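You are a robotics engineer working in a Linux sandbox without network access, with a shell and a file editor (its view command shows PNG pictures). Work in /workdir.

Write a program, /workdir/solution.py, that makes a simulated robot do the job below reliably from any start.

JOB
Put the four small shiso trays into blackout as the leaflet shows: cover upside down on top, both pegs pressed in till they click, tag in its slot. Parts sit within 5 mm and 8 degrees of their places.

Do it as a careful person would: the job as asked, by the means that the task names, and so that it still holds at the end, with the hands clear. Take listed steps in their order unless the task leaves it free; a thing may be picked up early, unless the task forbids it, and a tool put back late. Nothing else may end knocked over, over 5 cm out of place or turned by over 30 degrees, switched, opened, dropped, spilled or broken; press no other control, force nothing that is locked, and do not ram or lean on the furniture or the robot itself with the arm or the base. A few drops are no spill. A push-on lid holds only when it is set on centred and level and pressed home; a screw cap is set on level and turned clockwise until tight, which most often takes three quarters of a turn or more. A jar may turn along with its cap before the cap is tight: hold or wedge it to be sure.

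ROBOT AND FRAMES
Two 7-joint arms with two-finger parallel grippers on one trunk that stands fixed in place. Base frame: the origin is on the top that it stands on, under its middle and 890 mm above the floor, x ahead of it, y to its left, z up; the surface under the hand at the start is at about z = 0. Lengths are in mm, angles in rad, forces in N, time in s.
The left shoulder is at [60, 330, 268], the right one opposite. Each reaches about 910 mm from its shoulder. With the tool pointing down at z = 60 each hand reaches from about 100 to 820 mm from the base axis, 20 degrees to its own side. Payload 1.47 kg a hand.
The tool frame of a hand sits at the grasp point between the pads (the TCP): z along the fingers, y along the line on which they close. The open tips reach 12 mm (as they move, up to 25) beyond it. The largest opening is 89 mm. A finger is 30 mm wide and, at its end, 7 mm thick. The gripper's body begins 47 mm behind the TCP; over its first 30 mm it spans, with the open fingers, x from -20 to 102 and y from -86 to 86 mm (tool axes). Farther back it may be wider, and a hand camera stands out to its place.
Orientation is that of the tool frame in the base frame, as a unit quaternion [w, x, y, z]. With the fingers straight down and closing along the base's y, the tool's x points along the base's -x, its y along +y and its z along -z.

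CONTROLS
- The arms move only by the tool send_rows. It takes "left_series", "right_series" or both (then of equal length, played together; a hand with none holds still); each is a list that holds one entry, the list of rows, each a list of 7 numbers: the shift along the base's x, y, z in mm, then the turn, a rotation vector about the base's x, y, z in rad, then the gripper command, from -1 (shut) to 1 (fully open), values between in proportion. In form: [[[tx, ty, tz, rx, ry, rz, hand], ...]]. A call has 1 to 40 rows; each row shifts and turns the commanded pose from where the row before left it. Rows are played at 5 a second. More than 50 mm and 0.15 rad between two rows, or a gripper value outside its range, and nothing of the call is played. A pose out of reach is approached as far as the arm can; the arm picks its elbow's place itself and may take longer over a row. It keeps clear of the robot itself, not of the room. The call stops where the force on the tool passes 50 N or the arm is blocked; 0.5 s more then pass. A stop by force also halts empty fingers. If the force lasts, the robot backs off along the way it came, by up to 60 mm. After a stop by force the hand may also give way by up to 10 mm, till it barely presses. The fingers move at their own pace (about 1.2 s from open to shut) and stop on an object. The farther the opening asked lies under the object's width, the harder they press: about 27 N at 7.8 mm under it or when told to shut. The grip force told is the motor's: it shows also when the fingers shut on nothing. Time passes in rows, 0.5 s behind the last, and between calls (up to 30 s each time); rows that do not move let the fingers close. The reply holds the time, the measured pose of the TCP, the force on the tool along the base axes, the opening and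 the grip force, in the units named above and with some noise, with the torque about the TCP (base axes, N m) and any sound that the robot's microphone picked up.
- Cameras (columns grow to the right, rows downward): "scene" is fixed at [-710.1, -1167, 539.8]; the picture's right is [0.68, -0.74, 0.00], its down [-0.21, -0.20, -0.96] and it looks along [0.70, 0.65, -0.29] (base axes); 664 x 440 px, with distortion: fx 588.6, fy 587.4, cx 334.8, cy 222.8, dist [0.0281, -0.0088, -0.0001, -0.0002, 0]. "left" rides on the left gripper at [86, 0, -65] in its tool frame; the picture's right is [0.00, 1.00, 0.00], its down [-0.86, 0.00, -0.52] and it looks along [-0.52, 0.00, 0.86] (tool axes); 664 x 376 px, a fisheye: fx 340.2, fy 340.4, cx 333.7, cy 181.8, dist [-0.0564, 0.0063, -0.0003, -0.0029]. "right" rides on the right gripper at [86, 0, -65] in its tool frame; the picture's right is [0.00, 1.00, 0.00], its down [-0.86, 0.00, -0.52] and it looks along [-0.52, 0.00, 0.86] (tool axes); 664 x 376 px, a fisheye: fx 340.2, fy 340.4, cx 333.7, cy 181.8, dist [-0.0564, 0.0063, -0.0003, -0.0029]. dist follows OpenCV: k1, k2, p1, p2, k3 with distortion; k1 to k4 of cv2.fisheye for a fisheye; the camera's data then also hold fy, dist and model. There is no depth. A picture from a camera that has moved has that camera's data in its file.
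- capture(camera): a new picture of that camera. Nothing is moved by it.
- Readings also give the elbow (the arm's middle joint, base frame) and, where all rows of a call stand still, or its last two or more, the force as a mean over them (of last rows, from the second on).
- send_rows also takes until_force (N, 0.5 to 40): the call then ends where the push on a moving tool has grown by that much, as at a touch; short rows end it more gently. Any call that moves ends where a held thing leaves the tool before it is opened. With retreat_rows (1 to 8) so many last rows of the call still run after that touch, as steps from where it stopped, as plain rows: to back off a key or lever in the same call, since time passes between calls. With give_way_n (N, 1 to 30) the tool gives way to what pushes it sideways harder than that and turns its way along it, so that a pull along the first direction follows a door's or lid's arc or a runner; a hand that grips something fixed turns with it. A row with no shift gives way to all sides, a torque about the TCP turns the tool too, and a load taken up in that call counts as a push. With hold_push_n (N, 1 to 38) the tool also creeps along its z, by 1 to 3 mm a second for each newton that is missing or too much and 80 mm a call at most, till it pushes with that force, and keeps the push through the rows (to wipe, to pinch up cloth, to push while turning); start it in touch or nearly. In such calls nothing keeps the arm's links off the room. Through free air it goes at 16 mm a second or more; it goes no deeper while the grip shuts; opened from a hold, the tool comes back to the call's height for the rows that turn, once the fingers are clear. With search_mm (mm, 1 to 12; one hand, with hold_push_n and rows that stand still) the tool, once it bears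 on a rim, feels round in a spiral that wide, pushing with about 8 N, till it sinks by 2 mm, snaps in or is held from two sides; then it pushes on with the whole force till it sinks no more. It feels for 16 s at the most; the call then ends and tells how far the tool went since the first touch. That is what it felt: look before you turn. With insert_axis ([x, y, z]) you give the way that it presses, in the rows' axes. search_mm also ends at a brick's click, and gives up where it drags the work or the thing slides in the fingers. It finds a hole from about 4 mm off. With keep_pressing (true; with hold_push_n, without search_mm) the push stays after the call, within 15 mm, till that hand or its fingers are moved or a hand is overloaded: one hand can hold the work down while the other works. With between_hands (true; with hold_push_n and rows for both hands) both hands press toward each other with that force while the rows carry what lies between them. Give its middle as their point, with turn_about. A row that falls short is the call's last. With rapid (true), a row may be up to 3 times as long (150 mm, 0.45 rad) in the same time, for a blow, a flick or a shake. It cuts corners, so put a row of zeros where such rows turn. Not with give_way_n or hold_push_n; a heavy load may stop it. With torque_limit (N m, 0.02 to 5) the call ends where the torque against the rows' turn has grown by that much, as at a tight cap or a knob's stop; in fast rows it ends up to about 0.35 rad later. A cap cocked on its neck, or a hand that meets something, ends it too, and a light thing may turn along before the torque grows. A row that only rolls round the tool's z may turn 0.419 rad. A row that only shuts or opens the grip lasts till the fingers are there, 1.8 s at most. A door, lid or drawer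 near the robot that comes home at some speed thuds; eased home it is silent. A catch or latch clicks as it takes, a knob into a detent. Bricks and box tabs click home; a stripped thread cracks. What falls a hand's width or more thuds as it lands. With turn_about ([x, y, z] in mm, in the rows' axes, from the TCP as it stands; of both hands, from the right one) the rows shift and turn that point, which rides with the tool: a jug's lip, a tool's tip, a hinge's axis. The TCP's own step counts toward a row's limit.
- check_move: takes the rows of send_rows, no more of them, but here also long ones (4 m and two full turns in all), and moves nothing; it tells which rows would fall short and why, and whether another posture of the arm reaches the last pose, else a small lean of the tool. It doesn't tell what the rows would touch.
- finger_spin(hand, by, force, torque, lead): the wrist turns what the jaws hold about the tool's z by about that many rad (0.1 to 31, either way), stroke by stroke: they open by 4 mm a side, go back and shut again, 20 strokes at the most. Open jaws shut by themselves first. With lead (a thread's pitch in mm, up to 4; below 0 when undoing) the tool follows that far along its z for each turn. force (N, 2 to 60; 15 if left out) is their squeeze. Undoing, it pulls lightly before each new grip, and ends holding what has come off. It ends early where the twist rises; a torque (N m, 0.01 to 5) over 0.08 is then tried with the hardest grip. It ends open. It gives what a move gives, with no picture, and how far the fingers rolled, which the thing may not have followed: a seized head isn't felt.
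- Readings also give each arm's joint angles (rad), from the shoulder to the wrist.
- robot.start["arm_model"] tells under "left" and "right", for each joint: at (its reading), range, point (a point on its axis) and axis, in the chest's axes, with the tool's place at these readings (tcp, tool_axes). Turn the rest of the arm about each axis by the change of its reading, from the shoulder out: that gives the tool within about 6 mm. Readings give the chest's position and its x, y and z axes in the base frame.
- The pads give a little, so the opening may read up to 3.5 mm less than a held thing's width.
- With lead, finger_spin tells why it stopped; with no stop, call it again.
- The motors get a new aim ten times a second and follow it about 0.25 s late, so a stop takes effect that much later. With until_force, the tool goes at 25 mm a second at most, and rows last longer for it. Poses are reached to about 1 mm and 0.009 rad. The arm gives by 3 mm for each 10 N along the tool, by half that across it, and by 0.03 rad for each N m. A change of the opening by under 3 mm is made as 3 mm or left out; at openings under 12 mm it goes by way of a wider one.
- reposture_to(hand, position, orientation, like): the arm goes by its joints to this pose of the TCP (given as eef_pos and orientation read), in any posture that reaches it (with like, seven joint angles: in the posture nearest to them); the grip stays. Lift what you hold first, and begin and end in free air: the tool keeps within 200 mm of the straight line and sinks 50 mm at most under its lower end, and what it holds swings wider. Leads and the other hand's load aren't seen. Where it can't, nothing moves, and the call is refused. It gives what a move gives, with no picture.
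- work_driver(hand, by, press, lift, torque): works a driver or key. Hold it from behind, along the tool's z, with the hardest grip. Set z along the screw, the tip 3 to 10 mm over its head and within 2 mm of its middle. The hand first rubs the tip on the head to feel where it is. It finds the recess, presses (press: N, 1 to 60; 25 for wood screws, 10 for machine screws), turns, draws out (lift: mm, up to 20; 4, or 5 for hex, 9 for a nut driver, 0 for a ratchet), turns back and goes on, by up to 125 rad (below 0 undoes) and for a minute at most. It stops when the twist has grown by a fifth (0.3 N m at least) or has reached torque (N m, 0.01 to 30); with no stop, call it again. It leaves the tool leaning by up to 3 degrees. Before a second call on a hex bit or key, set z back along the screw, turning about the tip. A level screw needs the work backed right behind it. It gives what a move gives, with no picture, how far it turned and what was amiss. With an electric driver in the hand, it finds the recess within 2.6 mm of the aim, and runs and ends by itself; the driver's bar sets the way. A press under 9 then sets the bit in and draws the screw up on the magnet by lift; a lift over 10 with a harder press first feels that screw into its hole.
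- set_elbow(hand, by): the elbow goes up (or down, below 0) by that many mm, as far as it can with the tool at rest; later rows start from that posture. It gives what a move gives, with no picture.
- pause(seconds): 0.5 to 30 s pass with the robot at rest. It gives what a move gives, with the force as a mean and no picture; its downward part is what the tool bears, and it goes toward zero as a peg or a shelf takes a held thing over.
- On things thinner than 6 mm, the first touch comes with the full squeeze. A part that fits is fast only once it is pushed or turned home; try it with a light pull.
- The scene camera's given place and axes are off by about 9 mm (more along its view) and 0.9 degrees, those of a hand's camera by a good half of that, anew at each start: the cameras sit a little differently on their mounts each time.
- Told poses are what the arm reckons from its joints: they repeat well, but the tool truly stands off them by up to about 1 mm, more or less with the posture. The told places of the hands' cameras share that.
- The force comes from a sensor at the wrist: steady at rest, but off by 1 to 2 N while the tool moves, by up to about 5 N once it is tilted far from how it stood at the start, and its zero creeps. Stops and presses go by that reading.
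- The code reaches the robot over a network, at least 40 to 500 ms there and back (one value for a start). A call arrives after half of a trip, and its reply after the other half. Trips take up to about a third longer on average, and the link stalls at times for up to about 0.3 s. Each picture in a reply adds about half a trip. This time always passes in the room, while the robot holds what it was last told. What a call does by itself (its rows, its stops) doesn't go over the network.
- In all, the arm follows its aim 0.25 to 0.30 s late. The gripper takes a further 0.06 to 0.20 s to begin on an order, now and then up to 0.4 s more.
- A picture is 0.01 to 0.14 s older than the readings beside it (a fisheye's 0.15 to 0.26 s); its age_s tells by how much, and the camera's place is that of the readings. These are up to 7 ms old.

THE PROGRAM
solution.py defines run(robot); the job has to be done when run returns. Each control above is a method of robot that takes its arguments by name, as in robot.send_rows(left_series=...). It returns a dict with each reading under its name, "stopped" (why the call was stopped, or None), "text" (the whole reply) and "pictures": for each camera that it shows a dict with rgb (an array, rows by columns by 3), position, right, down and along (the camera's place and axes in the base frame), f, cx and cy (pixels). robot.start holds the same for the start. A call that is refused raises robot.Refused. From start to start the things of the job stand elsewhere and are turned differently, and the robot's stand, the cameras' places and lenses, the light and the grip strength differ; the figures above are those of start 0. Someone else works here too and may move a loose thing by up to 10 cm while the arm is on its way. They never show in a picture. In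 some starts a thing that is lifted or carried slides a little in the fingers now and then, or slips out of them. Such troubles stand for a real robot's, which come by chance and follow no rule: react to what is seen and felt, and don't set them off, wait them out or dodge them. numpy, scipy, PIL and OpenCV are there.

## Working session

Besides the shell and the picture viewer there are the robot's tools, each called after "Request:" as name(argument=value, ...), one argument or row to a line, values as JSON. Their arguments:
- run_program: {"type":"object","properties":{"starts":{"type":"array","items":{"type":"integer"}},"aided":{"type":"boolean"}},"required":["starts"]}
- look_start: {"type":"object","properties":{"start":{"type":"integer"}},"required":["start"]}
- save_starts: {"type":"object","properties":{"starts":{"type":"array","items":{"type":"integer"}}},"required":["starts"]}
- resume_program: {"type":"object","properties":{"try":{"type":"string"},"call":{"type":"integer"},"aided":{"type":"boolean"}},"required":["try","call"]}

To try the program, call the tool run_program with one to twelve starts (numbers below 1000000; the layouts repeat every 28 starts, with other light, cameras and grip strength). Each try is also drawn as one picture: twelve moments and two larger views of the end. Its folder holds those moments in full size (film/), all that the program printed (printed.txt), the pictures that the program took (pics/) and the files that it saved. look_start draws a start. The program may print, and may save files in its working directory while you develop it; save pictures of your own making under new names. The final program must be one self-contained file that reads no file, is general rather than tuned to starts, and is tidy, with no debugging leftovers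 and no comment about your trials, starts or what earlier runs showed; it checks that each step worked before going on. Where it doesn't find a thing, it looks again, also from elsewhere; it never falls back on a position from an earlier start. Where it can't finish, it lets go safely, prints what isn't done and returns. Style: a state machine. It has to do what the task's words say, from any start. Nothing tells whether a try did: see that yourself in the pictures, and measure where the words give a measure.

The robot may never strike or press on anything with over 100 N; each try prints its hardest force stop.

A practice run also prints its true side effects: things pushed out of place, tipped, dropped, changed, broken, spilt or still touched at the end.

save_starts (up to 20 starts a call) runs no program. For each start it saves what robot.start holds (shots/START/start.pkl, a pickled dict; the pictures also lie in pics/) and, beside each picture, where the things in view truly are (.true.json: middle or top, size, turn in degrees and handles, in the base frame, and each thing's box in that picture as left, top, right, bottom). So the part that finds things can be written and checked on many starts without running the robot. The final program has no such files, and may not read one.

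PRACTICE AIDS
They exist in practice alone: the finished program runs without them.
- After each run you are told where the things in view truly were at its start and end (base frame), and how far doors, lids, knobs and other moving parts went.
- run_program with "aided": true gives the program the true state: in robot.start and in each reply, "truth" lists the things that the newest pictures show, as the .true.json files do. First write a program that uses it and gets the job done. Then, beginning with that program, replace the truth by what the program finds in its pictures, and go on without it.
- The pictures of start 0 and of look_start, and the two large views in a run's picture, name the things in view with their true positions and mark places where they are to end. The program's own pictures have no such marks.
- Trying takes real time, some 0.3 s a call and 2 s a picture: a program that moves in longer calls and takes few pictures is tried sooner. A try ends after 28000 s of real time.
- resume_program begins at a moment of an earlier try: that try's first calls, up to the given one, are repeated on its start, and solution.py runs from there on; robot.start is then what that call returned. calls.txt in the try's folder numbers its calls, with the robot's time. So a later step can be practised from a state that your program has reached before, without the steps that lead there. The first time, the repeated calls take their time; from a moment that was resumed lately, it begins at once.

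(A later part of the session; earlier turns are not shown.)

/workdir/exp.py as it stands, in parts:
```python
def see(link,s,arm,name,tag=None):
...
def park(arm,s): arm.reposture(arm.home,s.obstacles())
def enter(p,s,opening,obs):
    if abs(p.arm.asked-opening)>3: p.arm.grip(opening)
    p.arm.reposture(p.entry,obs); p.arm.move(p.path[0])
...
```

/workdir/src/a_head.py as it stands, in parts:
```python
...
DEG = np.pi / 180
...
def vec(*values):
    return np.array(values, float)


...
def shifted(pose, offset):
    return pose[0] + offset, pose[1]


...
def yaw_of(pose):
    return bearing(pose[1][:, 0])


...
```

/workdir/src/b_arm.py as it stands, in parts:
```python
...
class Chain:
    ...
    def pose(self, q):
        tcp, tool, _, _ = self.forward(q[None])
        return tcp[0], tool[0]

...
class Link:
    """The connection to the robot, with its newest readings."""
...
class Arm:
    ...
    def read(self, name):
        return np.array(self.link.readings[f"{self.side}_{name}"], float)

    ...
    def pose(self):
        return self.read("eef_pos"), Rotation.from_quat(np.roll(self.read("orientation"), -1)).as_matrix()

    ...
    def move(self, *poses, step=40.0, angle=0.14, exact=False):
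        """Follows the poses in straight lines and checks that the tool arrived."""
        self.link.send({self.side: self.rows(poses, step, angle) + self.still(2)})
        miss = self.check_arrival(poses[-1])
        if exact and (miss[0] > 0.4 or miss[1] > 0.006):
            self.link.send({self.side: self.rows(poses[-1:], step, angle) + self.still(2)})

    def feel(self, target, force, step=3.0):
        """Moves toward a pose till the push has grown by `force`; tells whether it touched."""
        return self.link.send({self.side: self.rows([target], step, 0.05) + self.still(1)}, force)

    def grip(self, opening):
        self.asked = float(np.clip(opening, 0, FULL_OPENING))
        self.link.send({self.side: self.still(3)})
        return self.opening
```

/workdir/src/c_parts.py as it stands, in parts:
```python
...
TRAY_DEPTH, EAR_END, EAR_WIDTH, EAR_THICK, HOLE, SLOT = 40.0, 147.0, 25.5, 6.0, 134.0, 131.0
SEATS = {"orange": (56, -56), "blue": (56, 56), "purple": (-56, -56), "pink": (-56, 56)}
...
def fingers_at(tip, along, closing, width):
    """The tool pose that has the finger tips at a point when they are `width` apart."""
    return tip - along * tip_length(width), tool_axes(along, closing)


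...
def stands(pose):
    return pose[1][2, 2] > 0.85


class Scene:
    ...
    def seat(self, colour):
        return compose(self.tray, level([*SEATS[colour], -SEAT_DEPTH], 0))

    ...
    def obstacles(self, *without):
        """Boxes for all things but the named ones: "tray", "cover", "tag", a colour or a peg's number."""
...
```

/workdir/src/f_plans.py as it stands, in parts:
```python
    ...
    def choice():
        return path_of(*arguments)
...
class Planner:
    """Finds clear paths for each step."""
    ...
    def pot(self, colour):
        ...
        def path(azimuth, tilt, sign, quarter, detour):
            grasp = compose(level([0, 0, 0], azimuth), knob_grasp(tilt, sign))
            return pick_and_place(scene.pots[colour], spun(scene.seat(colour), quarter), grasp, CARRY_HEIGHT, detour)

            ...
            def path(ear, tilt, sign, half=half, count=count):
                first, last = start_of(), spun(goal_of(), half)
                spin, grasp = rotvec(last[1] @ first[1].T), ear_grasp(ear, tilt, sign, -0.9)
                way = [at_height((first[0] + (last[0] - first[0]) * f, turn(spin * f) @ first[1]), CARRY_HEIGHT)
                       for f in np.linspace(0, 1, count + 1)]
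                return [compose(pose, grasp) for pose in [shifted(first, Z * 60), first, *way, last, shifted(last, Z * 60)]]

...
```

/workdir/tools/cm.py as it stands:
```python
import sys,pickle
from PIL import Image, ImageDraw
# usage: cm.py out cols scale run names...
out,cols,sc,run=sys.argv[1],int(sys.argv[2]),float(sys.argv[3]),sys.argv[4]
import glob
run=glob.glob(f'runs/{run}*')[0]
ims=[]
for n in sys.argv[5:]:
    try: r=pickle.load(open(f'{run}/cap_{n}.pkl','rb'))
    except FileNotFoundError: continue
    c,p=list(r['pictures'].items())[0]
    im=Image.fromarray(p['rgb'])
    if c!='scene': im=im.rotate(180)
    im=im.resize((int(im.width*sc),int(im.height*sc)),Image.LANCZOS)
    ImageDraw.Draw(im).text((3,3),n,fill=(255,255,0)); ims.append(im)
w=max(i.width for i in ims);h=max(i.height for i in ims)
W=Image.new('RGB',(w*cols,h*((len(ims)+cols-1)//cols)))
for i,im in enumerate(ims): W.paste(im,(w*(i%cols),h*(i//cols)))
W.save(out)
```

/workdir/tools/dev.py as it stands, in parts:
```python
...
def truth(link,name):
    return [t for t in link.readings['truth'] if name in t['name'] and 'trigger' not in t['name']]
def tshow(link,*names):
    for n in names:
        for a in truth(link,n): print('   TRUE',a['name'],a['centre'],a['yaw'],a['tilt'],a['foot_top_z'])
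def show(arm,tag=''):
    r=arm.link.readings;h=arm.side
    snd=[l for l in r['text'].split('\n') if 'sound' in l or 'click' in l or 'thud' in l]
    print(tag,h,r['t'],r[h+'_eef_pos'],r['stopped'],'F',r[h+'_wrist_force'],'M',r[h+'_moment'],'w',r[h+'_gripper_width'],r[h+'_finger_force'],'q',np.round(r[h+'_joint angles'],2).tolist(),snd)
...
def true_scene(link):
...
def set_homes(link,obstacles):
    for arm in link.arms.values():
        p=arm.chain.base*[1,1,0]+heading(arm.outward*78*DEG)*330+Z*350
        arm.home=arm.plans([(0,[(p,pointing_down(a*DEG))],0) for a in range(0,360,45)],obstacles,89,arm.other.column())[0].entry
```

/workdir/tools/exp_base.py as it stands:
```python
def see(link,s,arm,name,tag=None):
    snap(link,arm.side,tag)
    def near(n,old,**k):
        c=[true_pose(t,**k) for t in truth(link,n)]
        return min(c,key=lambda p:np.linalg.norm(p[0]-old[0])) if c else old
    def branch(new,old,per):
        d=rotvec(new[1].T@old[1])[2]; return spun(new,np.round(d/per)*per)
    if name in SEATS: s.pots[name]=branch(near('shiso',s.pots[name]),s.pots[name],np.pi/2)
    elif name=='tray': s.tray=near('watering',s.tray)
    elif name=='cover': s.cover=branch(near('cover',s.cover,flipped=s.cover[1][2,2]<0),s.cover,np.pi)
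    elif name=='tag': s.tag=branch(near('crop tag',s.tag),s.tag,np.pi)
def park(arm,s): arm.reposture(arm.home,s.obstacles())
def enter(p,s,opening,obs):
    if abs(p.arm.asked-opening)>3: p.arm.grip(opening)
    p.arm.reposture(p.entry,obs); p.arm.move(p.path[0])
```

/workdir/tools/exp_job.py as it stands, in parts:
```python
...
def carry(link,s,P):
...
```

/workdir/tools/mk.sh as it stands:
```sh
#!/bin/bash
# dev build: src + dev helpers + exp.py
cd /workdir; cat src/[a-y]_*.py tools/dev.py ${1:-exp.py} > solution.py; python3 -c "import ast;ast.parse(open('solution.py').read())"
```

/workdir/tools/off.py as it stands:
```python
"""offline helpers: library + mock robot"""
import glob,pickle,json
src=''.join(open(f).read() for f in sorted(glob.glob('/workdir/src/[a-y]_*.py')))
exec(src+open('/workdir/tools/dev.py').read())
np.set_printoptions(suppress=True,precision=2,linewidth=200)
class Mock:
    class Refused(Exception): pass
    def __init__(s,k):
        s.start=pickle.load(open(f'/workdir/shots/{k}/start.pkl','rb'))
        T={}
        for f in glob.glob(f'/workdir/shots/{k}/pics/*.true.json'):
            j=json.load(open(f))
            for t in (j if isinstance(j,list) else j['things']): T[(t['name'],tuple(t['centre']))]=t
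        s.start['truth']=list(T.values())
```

Request:
run_program(
  starts=[3],
  aided=true,
)

```text
start 3: the program ran to its end; ended at 70 s after 48 calls; force stops 0; side effects: dark dome is still touched; picture: runs/016_start3/film.png
truly, at the start (base frame, mm): square watering tray middle [331.0, -180.0, 28.0], turned -90.0 degrees; small shiso tray middle [285.0, 215.0, 40.0], turned -76.0 degrees; small shiso tray middle [423.0, 55.0, 40.0], turned 0.0 degrees; small shiso tray middle [285.0, 55.0, 40.0], turned 91.0 degrees; small shiso tray middle [463.0, 320.0, 32.0], turned -106.0 degrees; square cover tray middle [276.0, -580.0, 28.0], turned 89.0 degrees; crop tag middle [187.0, 200.0, 37.0], turned -90.0 degrees; rim peg middle [187.0, 115.0, 29.0], turned -90.0 degrees; rim peg middle [187.0, 55.0, 29.0], turned -90.0 degrees; misting bottle trigger middle [269.0, 358.0, 184.0], turned to -0.0 degrees (shut 0.0, open 20.0); misting bottle middle [239.0, 363.0, 114.0], turned 170.0 degrees; tray work board middle [325.0, -200.0, 17.0], turned -90.0 degrees; blackout leaflet middle [600.0, -198.0, 133.0], turned -89.0 degrees
truly, at the end (base frame, mm): square watering tray middle [331.0, -180.0, 28.0], turned -90.0 degrees; small shiso tray middle [285.0, 215.0, 40.0], turned -76.0 degrees; small shiso tray middle [423.0, 55.0, 40.0], turned 0.0 degrees; small shiso tray middle [285.0, 55.0, 40.0], turned 91.0 degrees; small shiso tray middle [463.0, 320.0, 32.0], turned -106.0 degrees; square cover tray middle [336.0, -497.0, 190.0], turned 90.0 degrees; crop tag middle [187.0, 200.0, 37.0], turned -90.0 degrees; rim peg middle [187.0, 115.0, 29.0], turned -90.0 degrees; rim peg middle [187.0, 55.0, 29.0], turned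 -90.0 degrees; misting bottle trigger middle [269.0, 358.0, 184.0], turned to -0.0 degrees (shut 0.0, open 20.0); misting bottle middle [239.0, 363.0, 114.0], turned 170.0 degrees
truly, parts that move: misting bottle trigger turns from 0 (shut) to 20 (open) degrees: -0 at the start, -0 to -0 on the way, -0 at the end
1.06, -2.0] []
   TRUE square cover tray [276.0, -600.0, 73.0] 89.0 33 [-25.0, 170.0]
k4 right 29.7 [277.0, -539.2, 220.9] None F [0.0, -0.3, -1.2] M [0.07, 0.03, -0.01] w 25.7 28.1 q [-0.34, -0.63, -0.37, 2.58, -0.24, 1.17, -2.1] []
   TRUE square cover tray [275.0, -624.0, 96.0] 89.0 46 [-25.0, 216.0]
k5 right 33.5 [275.2, -594.7, 263.6] None F [0.0, -0.3, -1.8] M [0.07, 0.02, -0.02] w 25.7 27.8 q [-0.33, -0.52, -0.47, 2.37, -0.24, 1.25, -2.22] []
   TRUE square cover tray [275.0, -649.0, 122.0] 89.0 61 [-17.0, 260.0]
k6 right 37.5 [275.9, -594.4, 341.8] None F [0.1, -0.4, -1.8] M [0.13, 0.02, 0.01] w 25.7 28.0 q [-0.31, -0.52, -0.43, 2.15, -0.21, 1.48, -2.22] []
   TRUE square cover tray [275.0, -640.0, 197.0] 89.0 65 [55.0, 338.0]
top right 42.0 [335.6, -494.0, 341.5] None F [-0.3, -0.8, -1.5] M [0.19, -0.05, 0.0] w 25.7 28.0 q [-0.22, -0.55, -0.23, 2.21, -0.12, 1.48, -1.96] []
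   TRUE square cover tray [335.0, -539.0, 196.0] 89.0 65 [54.0, 338.0]
a-15 right 45.8 [336.2, -499.5, 341.8] None F [0.1, -0.3, -2.1] M [0.07, 0.0, 0.0] w 25.7 27.6 q [-0.2, -0.44, -0.39, 2.1, 0.06, 1.58, -2.1] []
   TRUE square cover tray [336.0, -506.0, 189.0] 90.0 80 [41.0, 338.0]
a-30 right 49.6 [335.4, -502.7, 339.4] None F [0.1, -0.5, -1.8] M [0.05, 0.01, 0.0] w 25.7 28.4 q [-0.19, -0.29, -0.56, 2.0, 0.25, 1.74, -2.26] []
   TRUE square cover tray [335.0, -470.0, 190.0] -89.0 94 [42.0, 339.0]
a-45 right 53.4 [335.4, -506.8, 337.1] None F [0.5, -0.4, -2.5] M [0.11, 0.03, 0.06] w 25.7 27.6 q [-0.21, -0.1, -0.7, 1.9, 0.44, 1.92, -2.41] []
   TRUE square cover tray [336.0, -465.0, 191.0] -91.0 97 [42.0, 339.0]
a-20 right 57.9 [335.4, -500.0, 341.1] None F [-0.4, -0.3, -2.2] M [0.13, -0.07, -0.02] w 25.7 27.8 q [-0.18, -0.4, -0.46, 2.06, 0.12, 1.63, -2.15] []
   TRUE square cover tray [334.0, -525.0, 192.0] 88.0 71 [46.0, 338.0]
a0 right 61.8 [336.3, -494.9, 341.6] None F [-0.4, -0.5, -2.1] M [0.15, -0.06, 0.0] w 25.7 27.8 q [-0.23, -0.55, -0.22, 2.2, -0.11, 1.48, -1.97] []
   TRUE square cover tray [335.0, -543.0, 197.0] 89.0 64 [56.0, 338.0]
a20 right 65.8 [335.0, -488.9, 341.1] None F [0.0, -0.3, -1.5] M [0.12, 0.01, 0.0] w 25.7 27.5 q [-0.26, -0.66, -0.01, 2.35, -0.36, 1.37, -1.76] []
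   TRUE square cover tray [333.0, -545.0, 200.0] 89.0 63 [59.0, 340.0]
a0 right 69.8 [335.7, -494.1, 341.6] None F [-0.3, -0.2, -1.8] M [0.04, -0.04, -0.01] w 25.7 27.5 q [-0.22, -0.56, -0.23, 2.21, -0.12, 1.47, -1.96] []
   TRUE square cover tray [336.0, -497.0, 190.0] 90.0 83 [41.0, 338.0]
```

```bash
cd /workdir
cat > /tmp/e2.py <<'E'
def pivot_grasp(phi,sign,d=8.5,end=1):
    along=-Y*end*np.cos(phi)-Z*np.sin(phi)
    return fingers_at(vec(0,138*end,-3)+along*d,along,X*sign,EAR_WIDTH)
def pots(link,s,P,probe):
    for col in SEATS:
        p=P.pot(col)[0]; a=p.arm; park(a.other,s); enter(p,s,44,s.obstacles())
        see(link,s,a,col,col+'0'); path=p.choice()
        t=a.feel(path[1],6,step=5); a.grip(0); show(a,'grip')
        a.move(path[2],step=25); 
        a.move(*path[3:5])
        sg=np.sign(np.r_[(s.seat(col)[0]-s.tray[0])[:2],0])
        def at(ox,oy,z): return shifted(path[5],sg*[ox-56,oy-56,0]+Z*z)
        if col in probe:
            for ox,oy in [(55,55),(54,55),(53,55),(52,55),(56,55),(57,55),(55,54),(55,53),(55,52),(55,56),(55,57)]:
                a.move(at(ox,oy,13),step=20,exact=True); t=a.feel(at(ox,oy,-3),2.5,step=2); print(col,ox,oy,t,a.pose[0]-path[5][0]+sg*56,a.force)
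        a.move(at(55,55,13),step=20,exact=True); t=a.feel(at(55,55,-3),3,step=2); print(col,'final',t,a.pose[0]-path[5][0]+sg*56,a.force)
        a.grip(44); a.move(path[6]); s.pots[col]=s.seat(col); see(link,s,a,col,col+'3'); tshow(link,'shiso','watering')
def run(robot):
    link=Link(robot); s=true_scene(link); set_homes(link,s.obstacles()); P=Planner(link,s)
    L,R=link.arms['left'],link.arms['right']
    pots(link,s,P,('orange','pink'))
    park(L,s); park(R,s)
E
cat tools/exp_base.py /tmp/e2.py > exp.py; tools/mk.sh
```

```text
(no output)
```

Request:
run_program(
  starts=[3],
  aided=true,
)

```text
start 3: the program crashed; ended at 102 s after 57 calls; force stops 0; side effects: none; picture: runs/017_start3/film.png
truly, at the start (base frame, mm): square watering tray middle [331.0, -180.0, 28.0], turned -90.0 degrees; small shiso tray middle [285.0, 215.0, 40.0], turned -76.0 degrees; small shiso tray middle [423.0, 55.0, 40.0], turned 0.0 degrees; small shiso tray middle [285.0, 55.0, 40.0], turned 91.0 degrees; small shiso tray middle [463.0, 320.0, 32.0], turned -106.0 degrees; square cover tray middle [276.0, -580.0, 28.0], turned 89.0 degrees; crop tag middle [187.0, 200.0, 37.0], turned -90.0 degrees; rim peg middle [187.0, 115.0, 29.0], turned -90.0 degrees; rim peg middle [187.0, 55.0, 29.0], turned -90.0 degrees; misting bottle trigger middle [269.0, 358.0, 184.0], turned to -0.0 degrees (shut 0.0, open 20.0); misting bottle middle [239.0, 363.0, 114.0], turned 170.0 degrees; tray work board middle [325.0, -200.0, 17.0], turned -90.0 degrees; blackout leaflet middle [600.0, -198.0, 133.0], turned -89.0 degrees
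truly, at the end (base frame, mm): square watering tray middle [331.0, -179.0, 28.0], turned -90.0 degrees; small shiso tray middle [285.0, 215.0, 40.0], turned -76.0 degrees; small shiso tray middle [285.0, -125.0, 46.0], turned 0.0 degrees; small shiso tray middle [285.0, 55.0, 40.0], turned 91.0 degrees; small shiso tray middle [463.0, 332.0, 32.0], turned -117.0 degrees; square cover tray middle [276.0, -580.0, 28.0], turned 89.0 degrees; rim peg middle [187.0, 115.0, 29.0], turned -90.0 degrees; rim peg middle [187.0, 55.0, 29.0], turned -90.0 degrees; misting bottle middle [239.0, 363.0, 114.0], turned 170.0 degrees
truly, parts that move: misting bottle trigger turns from 0 (shut) to 20 (open) degrees: -0 at the start, -0 to -0 on the way, -0 at the end
grip left 16.6 [423.4, 55.0, 83.1] None F [-0.1, -0.3, -0.2] M [-0.02, -0.04, 0.0] w 17.6 27.6 q [0.83, 0.18, -0.18, 2.29, 0.05, 0.67, -2.54] []
orange 55 55 True [-55.    54.5    2.13] [ 0.  -0.1 -0.2]
orange 54 55 True [-53.9   54.9    1.93] [ 0.  -0.1 -0.1]
orange 53 55 True [-53.    54.4    1.93] [ 0.4 -0.1  0.1]
orange 52 55 True [-51.7   54.3    2.03] [ 0.3 -0.3  0.6]
orange 56 55 True [-55.2   54.5    1.93] [0.3 0.2 0.1]
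orange 57 55 True [-56.4   55.5    1.93] [ 0.6 -0.4  0.3]
orange 55 54 True [-55.    54.     2.03] [ 0.3 -0.2  0.1]
orange 55 53 True [-54.9   52.1    1.93] [ 0.1 -0.2  0.1]
orange 55 52 True [-54.8   51.9    2.13] [ 0.  -0.1 -1.2]
orange 55 56 True [-54.8   55.3    1.93] [-0.1  0.2  0.5]
orange 55 57 True [-55.    56.5    1.83] [ 0.5 -0.1  0.2]
orange final True [-55.1   54.6    1.93] [ 0.2 -0.2  0.3]
   TRUE small shiso tray [285.0, 215.0, 40.0] -76.0 0 [8.0, 71.0]
   TRUE small shiso tray [285.0, -125.0, 46.0] 0.0 0 [14.0, 77.0]
   TRUE small shiso tray [285.0, 55.0, 40.0] 91.0 0 [8.0, 71.0]
   TRUE small shiso tray [463.0, 320.0, 32.0] -106.0 0 [0.0, 63.0]
   TRUE square watering tray [331.0, -179.0, 28.0] -90.0 0 [8.0, 48.0]
grip left 99.9 [462.1, 319.3, 73.9] None F [0.5, -0.4, 0.3] M [0.03, 0.05, -0.01] w 17.6 28.2 q [0.77, 0.07, -0.74, 2.48, 0.07, 0.61, -2.4] []
Traceback (most recent call last):
  File "solution.py", line 889, in run
    pots(link,s,P,('orange','pink'))
    ~~~~^^^^^^^^^^^^^^^^^^^^^^^^^^^^
  File "solution.py", line 877, in pots
    a.move(path[2],step=25);
    ~~~~~~^^^^^^^^^^^^^^^^^
  File "solution.py", line 476, in move
    self.link.send({self.side: self.rows(poses, step, angle) + self.still(2)})
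    ~~~~~~~~~~~~~~^^^^^^^^^^^^^^^^^^^^^^^^^^^^^^^^^^^^^^^^^^^^^^^^^^^^^^^^^^^^
  File "solution.py", line 259, in send
    raise Slipped(stopped)
<run_path>.Slipped: stopped in row 5 (left hand): the held thing left the tool; the commanded pose is now the measured one
```

```bash
cd /workdir; cut -c1-160 runs/017_start3/printed.txt; tail -3 runs/017_start3/calls.txt
```

```text
grip left 16.6 [423.4, 55.0, 83.1] None F [-0.1, -0.3, -0.2] M [-0.02, -0.04, 0.0] w 17.6 27.6 q [0.83, 0.18, -0.18, 2.29, 0.05, 0.67, -2.54] []
orange 55 55 True [-55.    54.5    2.13] [ 0.  -0.1 -0.2]
orange 54 55 True [-53.9   54.9    1.93] [ 0.  -0.1 -0.1]
orange 53 55 True [-53.    54.4    1.93] [ 0.4 -0.1  0.1]
orange 52 55 True [-51.7   54.3    2.03] [ 0.3 -0.3  0.6]
orange 56 55 True [-55.2   54.5    1.93] [0.3 0.2 0.1]
orange 57 55 True [-56.4   55.5    1.93] [ 0.6 -0.4  0.3]
orange 55 54 True [-55.    54.     2.03] [ 0.3 -0.2  0.1]
orange 55 53 True [-54.9   52.1    1.93] [ 0.1 -0.2  0.1]
orange 55 52 True [-54.8   51.9    2.13] [ 0.  -0.1 -1.2]
orange 55 56 True [-54.8   55.3    1.93] [-0.1  0.2  0.5]
orange 55 57 True [-55.    56.5    1.83] [ 0.5 -0.1  0.2]
orange final True [-55.1   54.6    1.93] [ 0.2 -0.2  0.3]
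   TRUE small shiso tray [285.0, 215.0, 40.0] -76.0 0 [8.0, 71.0]
   TRUE small shiso tray [285.0, -125.0, 46.0] 0.0 0 [14.0, 77.0]
   TRUE small shiso tray [285.0, 55.0, 40.0] 91.0 0 [8.0, 71.0]
   TRUE small shiso tray [463.0, 320.0, 32.0] -106.0 0 [0.0, 63.0]
   TRUE square watering tray [331.0, -179.0, 28.0] -90.0 0 [8.0, 48.0]
grip left 99.9 [462.1, 319.3, 73.9] None F [0.5, -0.4, 0.3] M [0.03, 0.05, -0.01] w 17.6 28.2 q [0.77, 0.07, -0.74, 2.48, 0.07, 0.61, -2.4] []
Traceback (most recent call last):
  File "solution.py", line 889, in run
    pots(link,s,P,('orange','pink'))
    ~~~~^^^^^^^^^^^^^^^^^^^^^^^^^^^^
  File "solution.py", line 877, in pots
    a.move(path[2],step=25);
    ~~~~~~^^^^^^^^^^^^^^^^^
  File "solution.py", line 476, in move
    self.link.send({self.side: self.rows(poses, step, angle) + self.still(2)})
    ~~~~~~~~~~~~~~^^^^^^^^^^^^^^^^^^^^^^^^^^^^^^^^^^^^^^^^^^^^^^^^^^^^^^^^^^^^
  File "solution.py", line 259, in send
    raise Slipped(stopped)
<run_path>.Slipped: stopped in row 5 (left hand): the held thing left the tool; the commanded pose is now the measured one
55 97.9 s send_rows
56 99.9 s send_rows
57 101.4 s send_rows
```

```bash
cd /workdir
python3 tools/cm.py view/e.png 2 .9 016 v0 v4 v8 w-15 w-30 w-45
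```

```text
(no output)
```

View /workdir/view/e.png

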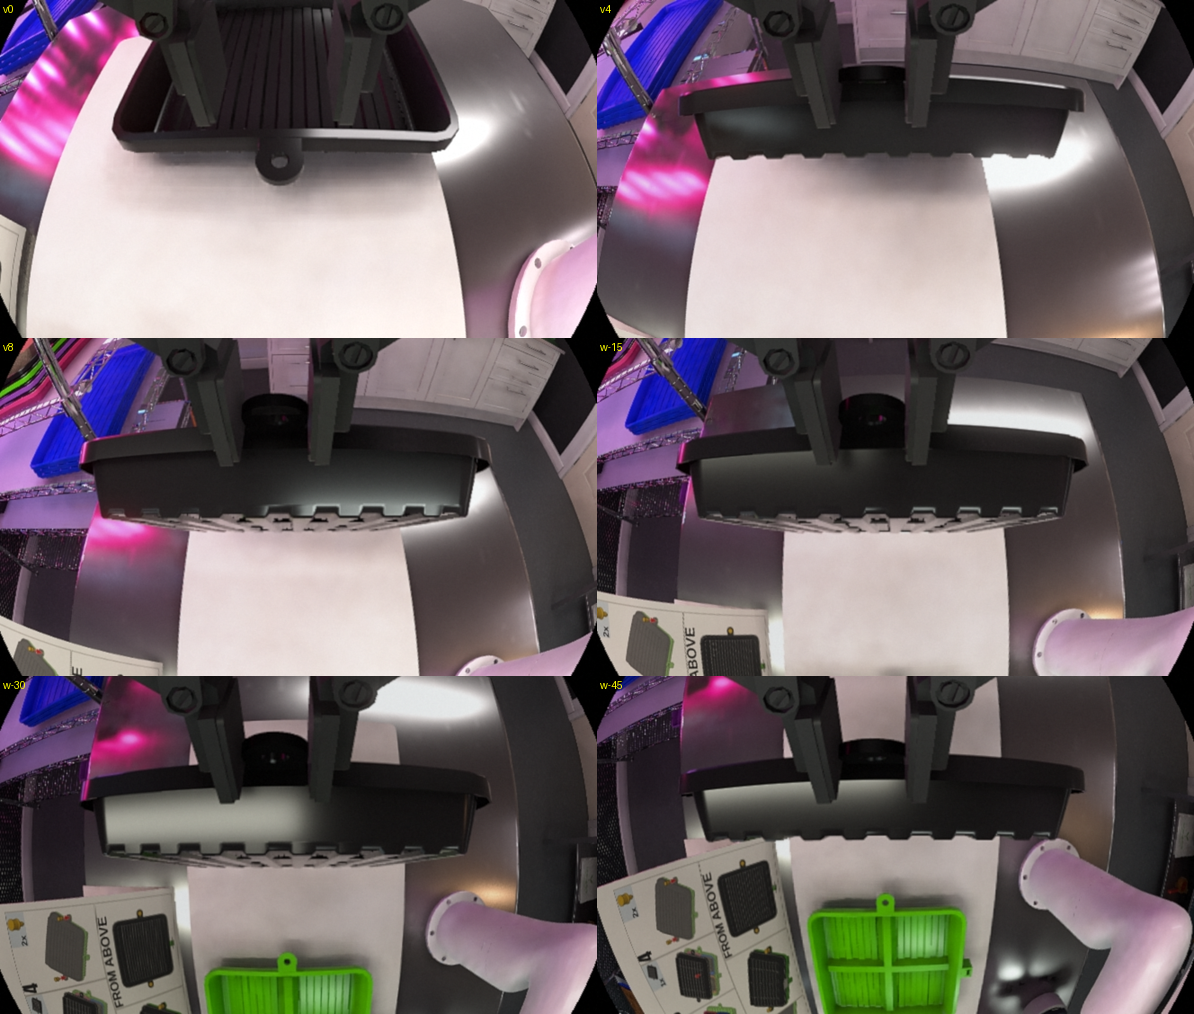

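```bash
cd /workdir
python3 - <<'E'
exec(open('/workdir/tools/off.py').read())
for k in range(28):
    link=Link(Mock(k)); s=true_scene(link)
    f=lambda p:f'({p[0][0]:.0f},{p[0][1]:.0f},{yaw_of(p)/DEG:.0f})'
    T=lambda n:truth(link,n)[0]
    print(k,'G',f(s.tray),'C',f(s.cover),T('cover')['tilt'],'B',f(s.board),'L',T('leaflet')['centre'][:2],T('leaflet')['yaw'],'bot',T('bottle')['centre'][:2],'tag',f(s.tag),'pegs',[('S' if stands(p) else 'L')+f'({p[0][0]:.0f},{p[0][1]:.0f})' for p in s.pegs])
E
```

```text
0 G (335,-191,-180) C (295,-588,113) 0 B (319,-211,0) L [595.0, -203.0] -91.0 bot [239.0, 363.0] tag (182,189,-180) pegs ['L(185,-7)', 'L(209,110)']
1 G (340,-180,-180) C (284,-564,-112) 0 B (325,-200,0) L [595.0, -200.0] -90.0 bot [239.0, 363.0] tag (187,200,-180) pegs ['L(171,19)', 'L(185,145)']
2 G (334,-123,179) C (369,-530,90) 0 B (318,-143,-1) L [595.0, -150.0] -90.0 bot [239.0, 413.0] tag (186,259,179) pegs ['S(185,174)', 'L(148,121)']
3 G (340,-180,-180) C (276,-580,-1) 0 B (325,-200,0) L [600.0, -198.0] -89.0 bot [239.0, 363.0] tag (187,200,-180) pegs ['S(187,115)', 'S(187,55)']
4 G (317,-66,-82) C (307,-485,109) 0 B (325,-100,0) L [595.0, -100.0] -90.0 bot [239.0, 463.0] tag (187,300,-180) pegs ['S(187,215)', 'L(187,117)']
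5 G (315,-209,-4) C (313,-570,2) 0 B (325,-200,0) L [602.0, -206.0] -89.0 bot [239.0, 363.0] tag (187,200,-180) pegs ['S(187,115)', 'L(208,53)']
6 G (293,-111,105) C (320,-503,120) 0 B (325,-100,0) L [595.0, -100.0] -90.0 bot [239.0, 463.0] tag (187,300,-180) pegs ['S(187,215)', 'L(178,115)']
7 G (263,56,104) C (287,-300,173) 0 B (313,95,-1) L [595.0, 100.0] -90.0 bot [239.0, 663.0] tag (185,498,179) pegs ['S(183,413)', 'L(192,254)']
8 G (333,-214,-180) C (318,-603,-165) 0 B (318,-234,0) L [597.0, -290.0] -89.0 bot [239.0, 363.0] tag (179,166,-180) pegs ['L(208,42)', 'L(191,-12)']
9 G (340,-180,-180) C (259,-502,91) 0 B (325,-200,0) L [595.0, -200.0] -90.0 bot [239.0, 363.0] tag (187,200,-180) pegs ['S(187,55)', 'L(170,-84)']
10 G (340,-180,-180) C (379,-572,89) 0 B (325,-200,0) L [595.0, -200.0] -90.0 bot [239.0, 363.0] tag (187,200,-180) pegs ['L(176,2)', 'L(171,-142)']
11 G (340,-180,-180) C (298,-580,-160) 0 B (325,-200,0) L [604.0, -219.0] -90.0 bot [239.0, 363.0] tag (187,200,-180) pegs ['S(187,115)', 'S(187,55)']
12 G (247,-129,95) C (290,-515,-20) 0 B (312,-125,-1) L [602.0, -87.0] -91.0 bot [239.0, 463.0] tag (184,278,179) pegs ['S(182,193)', 'L(189,83)']
13 G (291,-180,-81) C (342,-604,-75) 0 B (325,-200,0) L [595.0, -200.0] -90.0 bot [239.0, 363.0] tag (187,200,-180) pegs ['S(187,115)', 'L(186,-4)']
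14 G (340,-130,-180) C (345,-541,67) 0 B (325,-150,0) L [595.0, -150.0] -90.0 bot [239.0, 413.0] tag (187,250,-180) pegs ['S(187,165)', 'L(204,77)']
15 G (335,-174,-180) C (293,-509,109) 0 B (320,-194,0) L [595.0, -200.0] -90.0 bot [239.0, 363.0] tag (185,207,-180) pegs ['S(185,122)', 'L(173,-81)']
16 G (298,-139,10) C (287,-501,160) 0 B (318,-156,-1) L [599.0, -135.0] -90.0 bot [239.0, 413.0] tag (184,245,179) pegs ['S(183,160)', 'S(183,100)']
17 G (286,268,-89) C (244,-68,-96) 0 B (312,228,-1) L [597.0, 260.0] -89.0 bot [239.0, 763.0] tag (184,631,179) pegs ['L(172,584)', 'L(118,475)']
18 G (260,-130,94) C (313,-467,101) 0 B (325,-100,0) L [595.0, -100.0] -90.0 bot [239.0, 463.0] tag (187,300,-180) pegs ['S(187,215)', 'L(176,83)']
19 G (335,222,-180) C (232,-120,-88) 0 B (320,202,0) L [600.0, 274.0] -90.0 bot [239.0, 763.0] tag (184,603,-180) pegs ['L(190,392)', 'S(183,458)']
20 G (340,-80,-180) C (321,-459,179) 0 B (325,-100,0) L [595.0, -100.0] -90.0 bot [239.0, 463.0] tag (187,300,-180) pegs ['S(187,215)', 'L(174,63)']
21 G (329,-176,179) C (318,-573,-1) 0 B (313,-196,-1) L [604.0, -180.0] -90.0 bot [239.0, 363.0] tag (184,207,179) pegs ['L(209,101)', 'L(125,62)']
22 G (340,-180,-180) C (288,-493,103) 0 B (325,-200,0) L [604.0, -201.0] -90.0 bot [239.0, 363.0] tag (187,200,-180) pegs ['L(180,-52)', 'L(200,26)']
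23 G (335,-77,-180) C (308,-500,97) 0 B (319,-97,0) L [595.0, -100.0] -90.0 bot [239.0, 463.0] tag (183,304,-180) pegs ['L(131,63)', 'L(182,112)']
24 G (340,-180,-180) C (338,-572,-169) 0 B (325,-200,0) L [601.0, -215.0] -91.0 bot [239.0, 363.0] tag (187,200,-180) pegs ['L(181,19)', 'L(178,-194)']
25 G (340,220,-180) C (247,-114,100) 0 B (325,200,0) L [595.0, 200.0] -90.0 bot [239.0, 763.0] tag (187,600,-180) pegs ['S(187,515)', 'S(187,455)']
26 G (273,-159,87) C (327,-539,-98) 0 B (324,-145,0) L [595.0, -100.0] -90.0 bot [239.0, 463.0] tag (185,255,-180) pegs ['L(191,52)', 'L(209,166)']
27 G (340,-130,-180) C (309,-434,89) 0 B (325,-150,0) L [595.0, -150.0] -90.0 bot [239.0, 413.0] tag (187,250,-180) pegs ['L(190,63)', 'L(219,108)']
```

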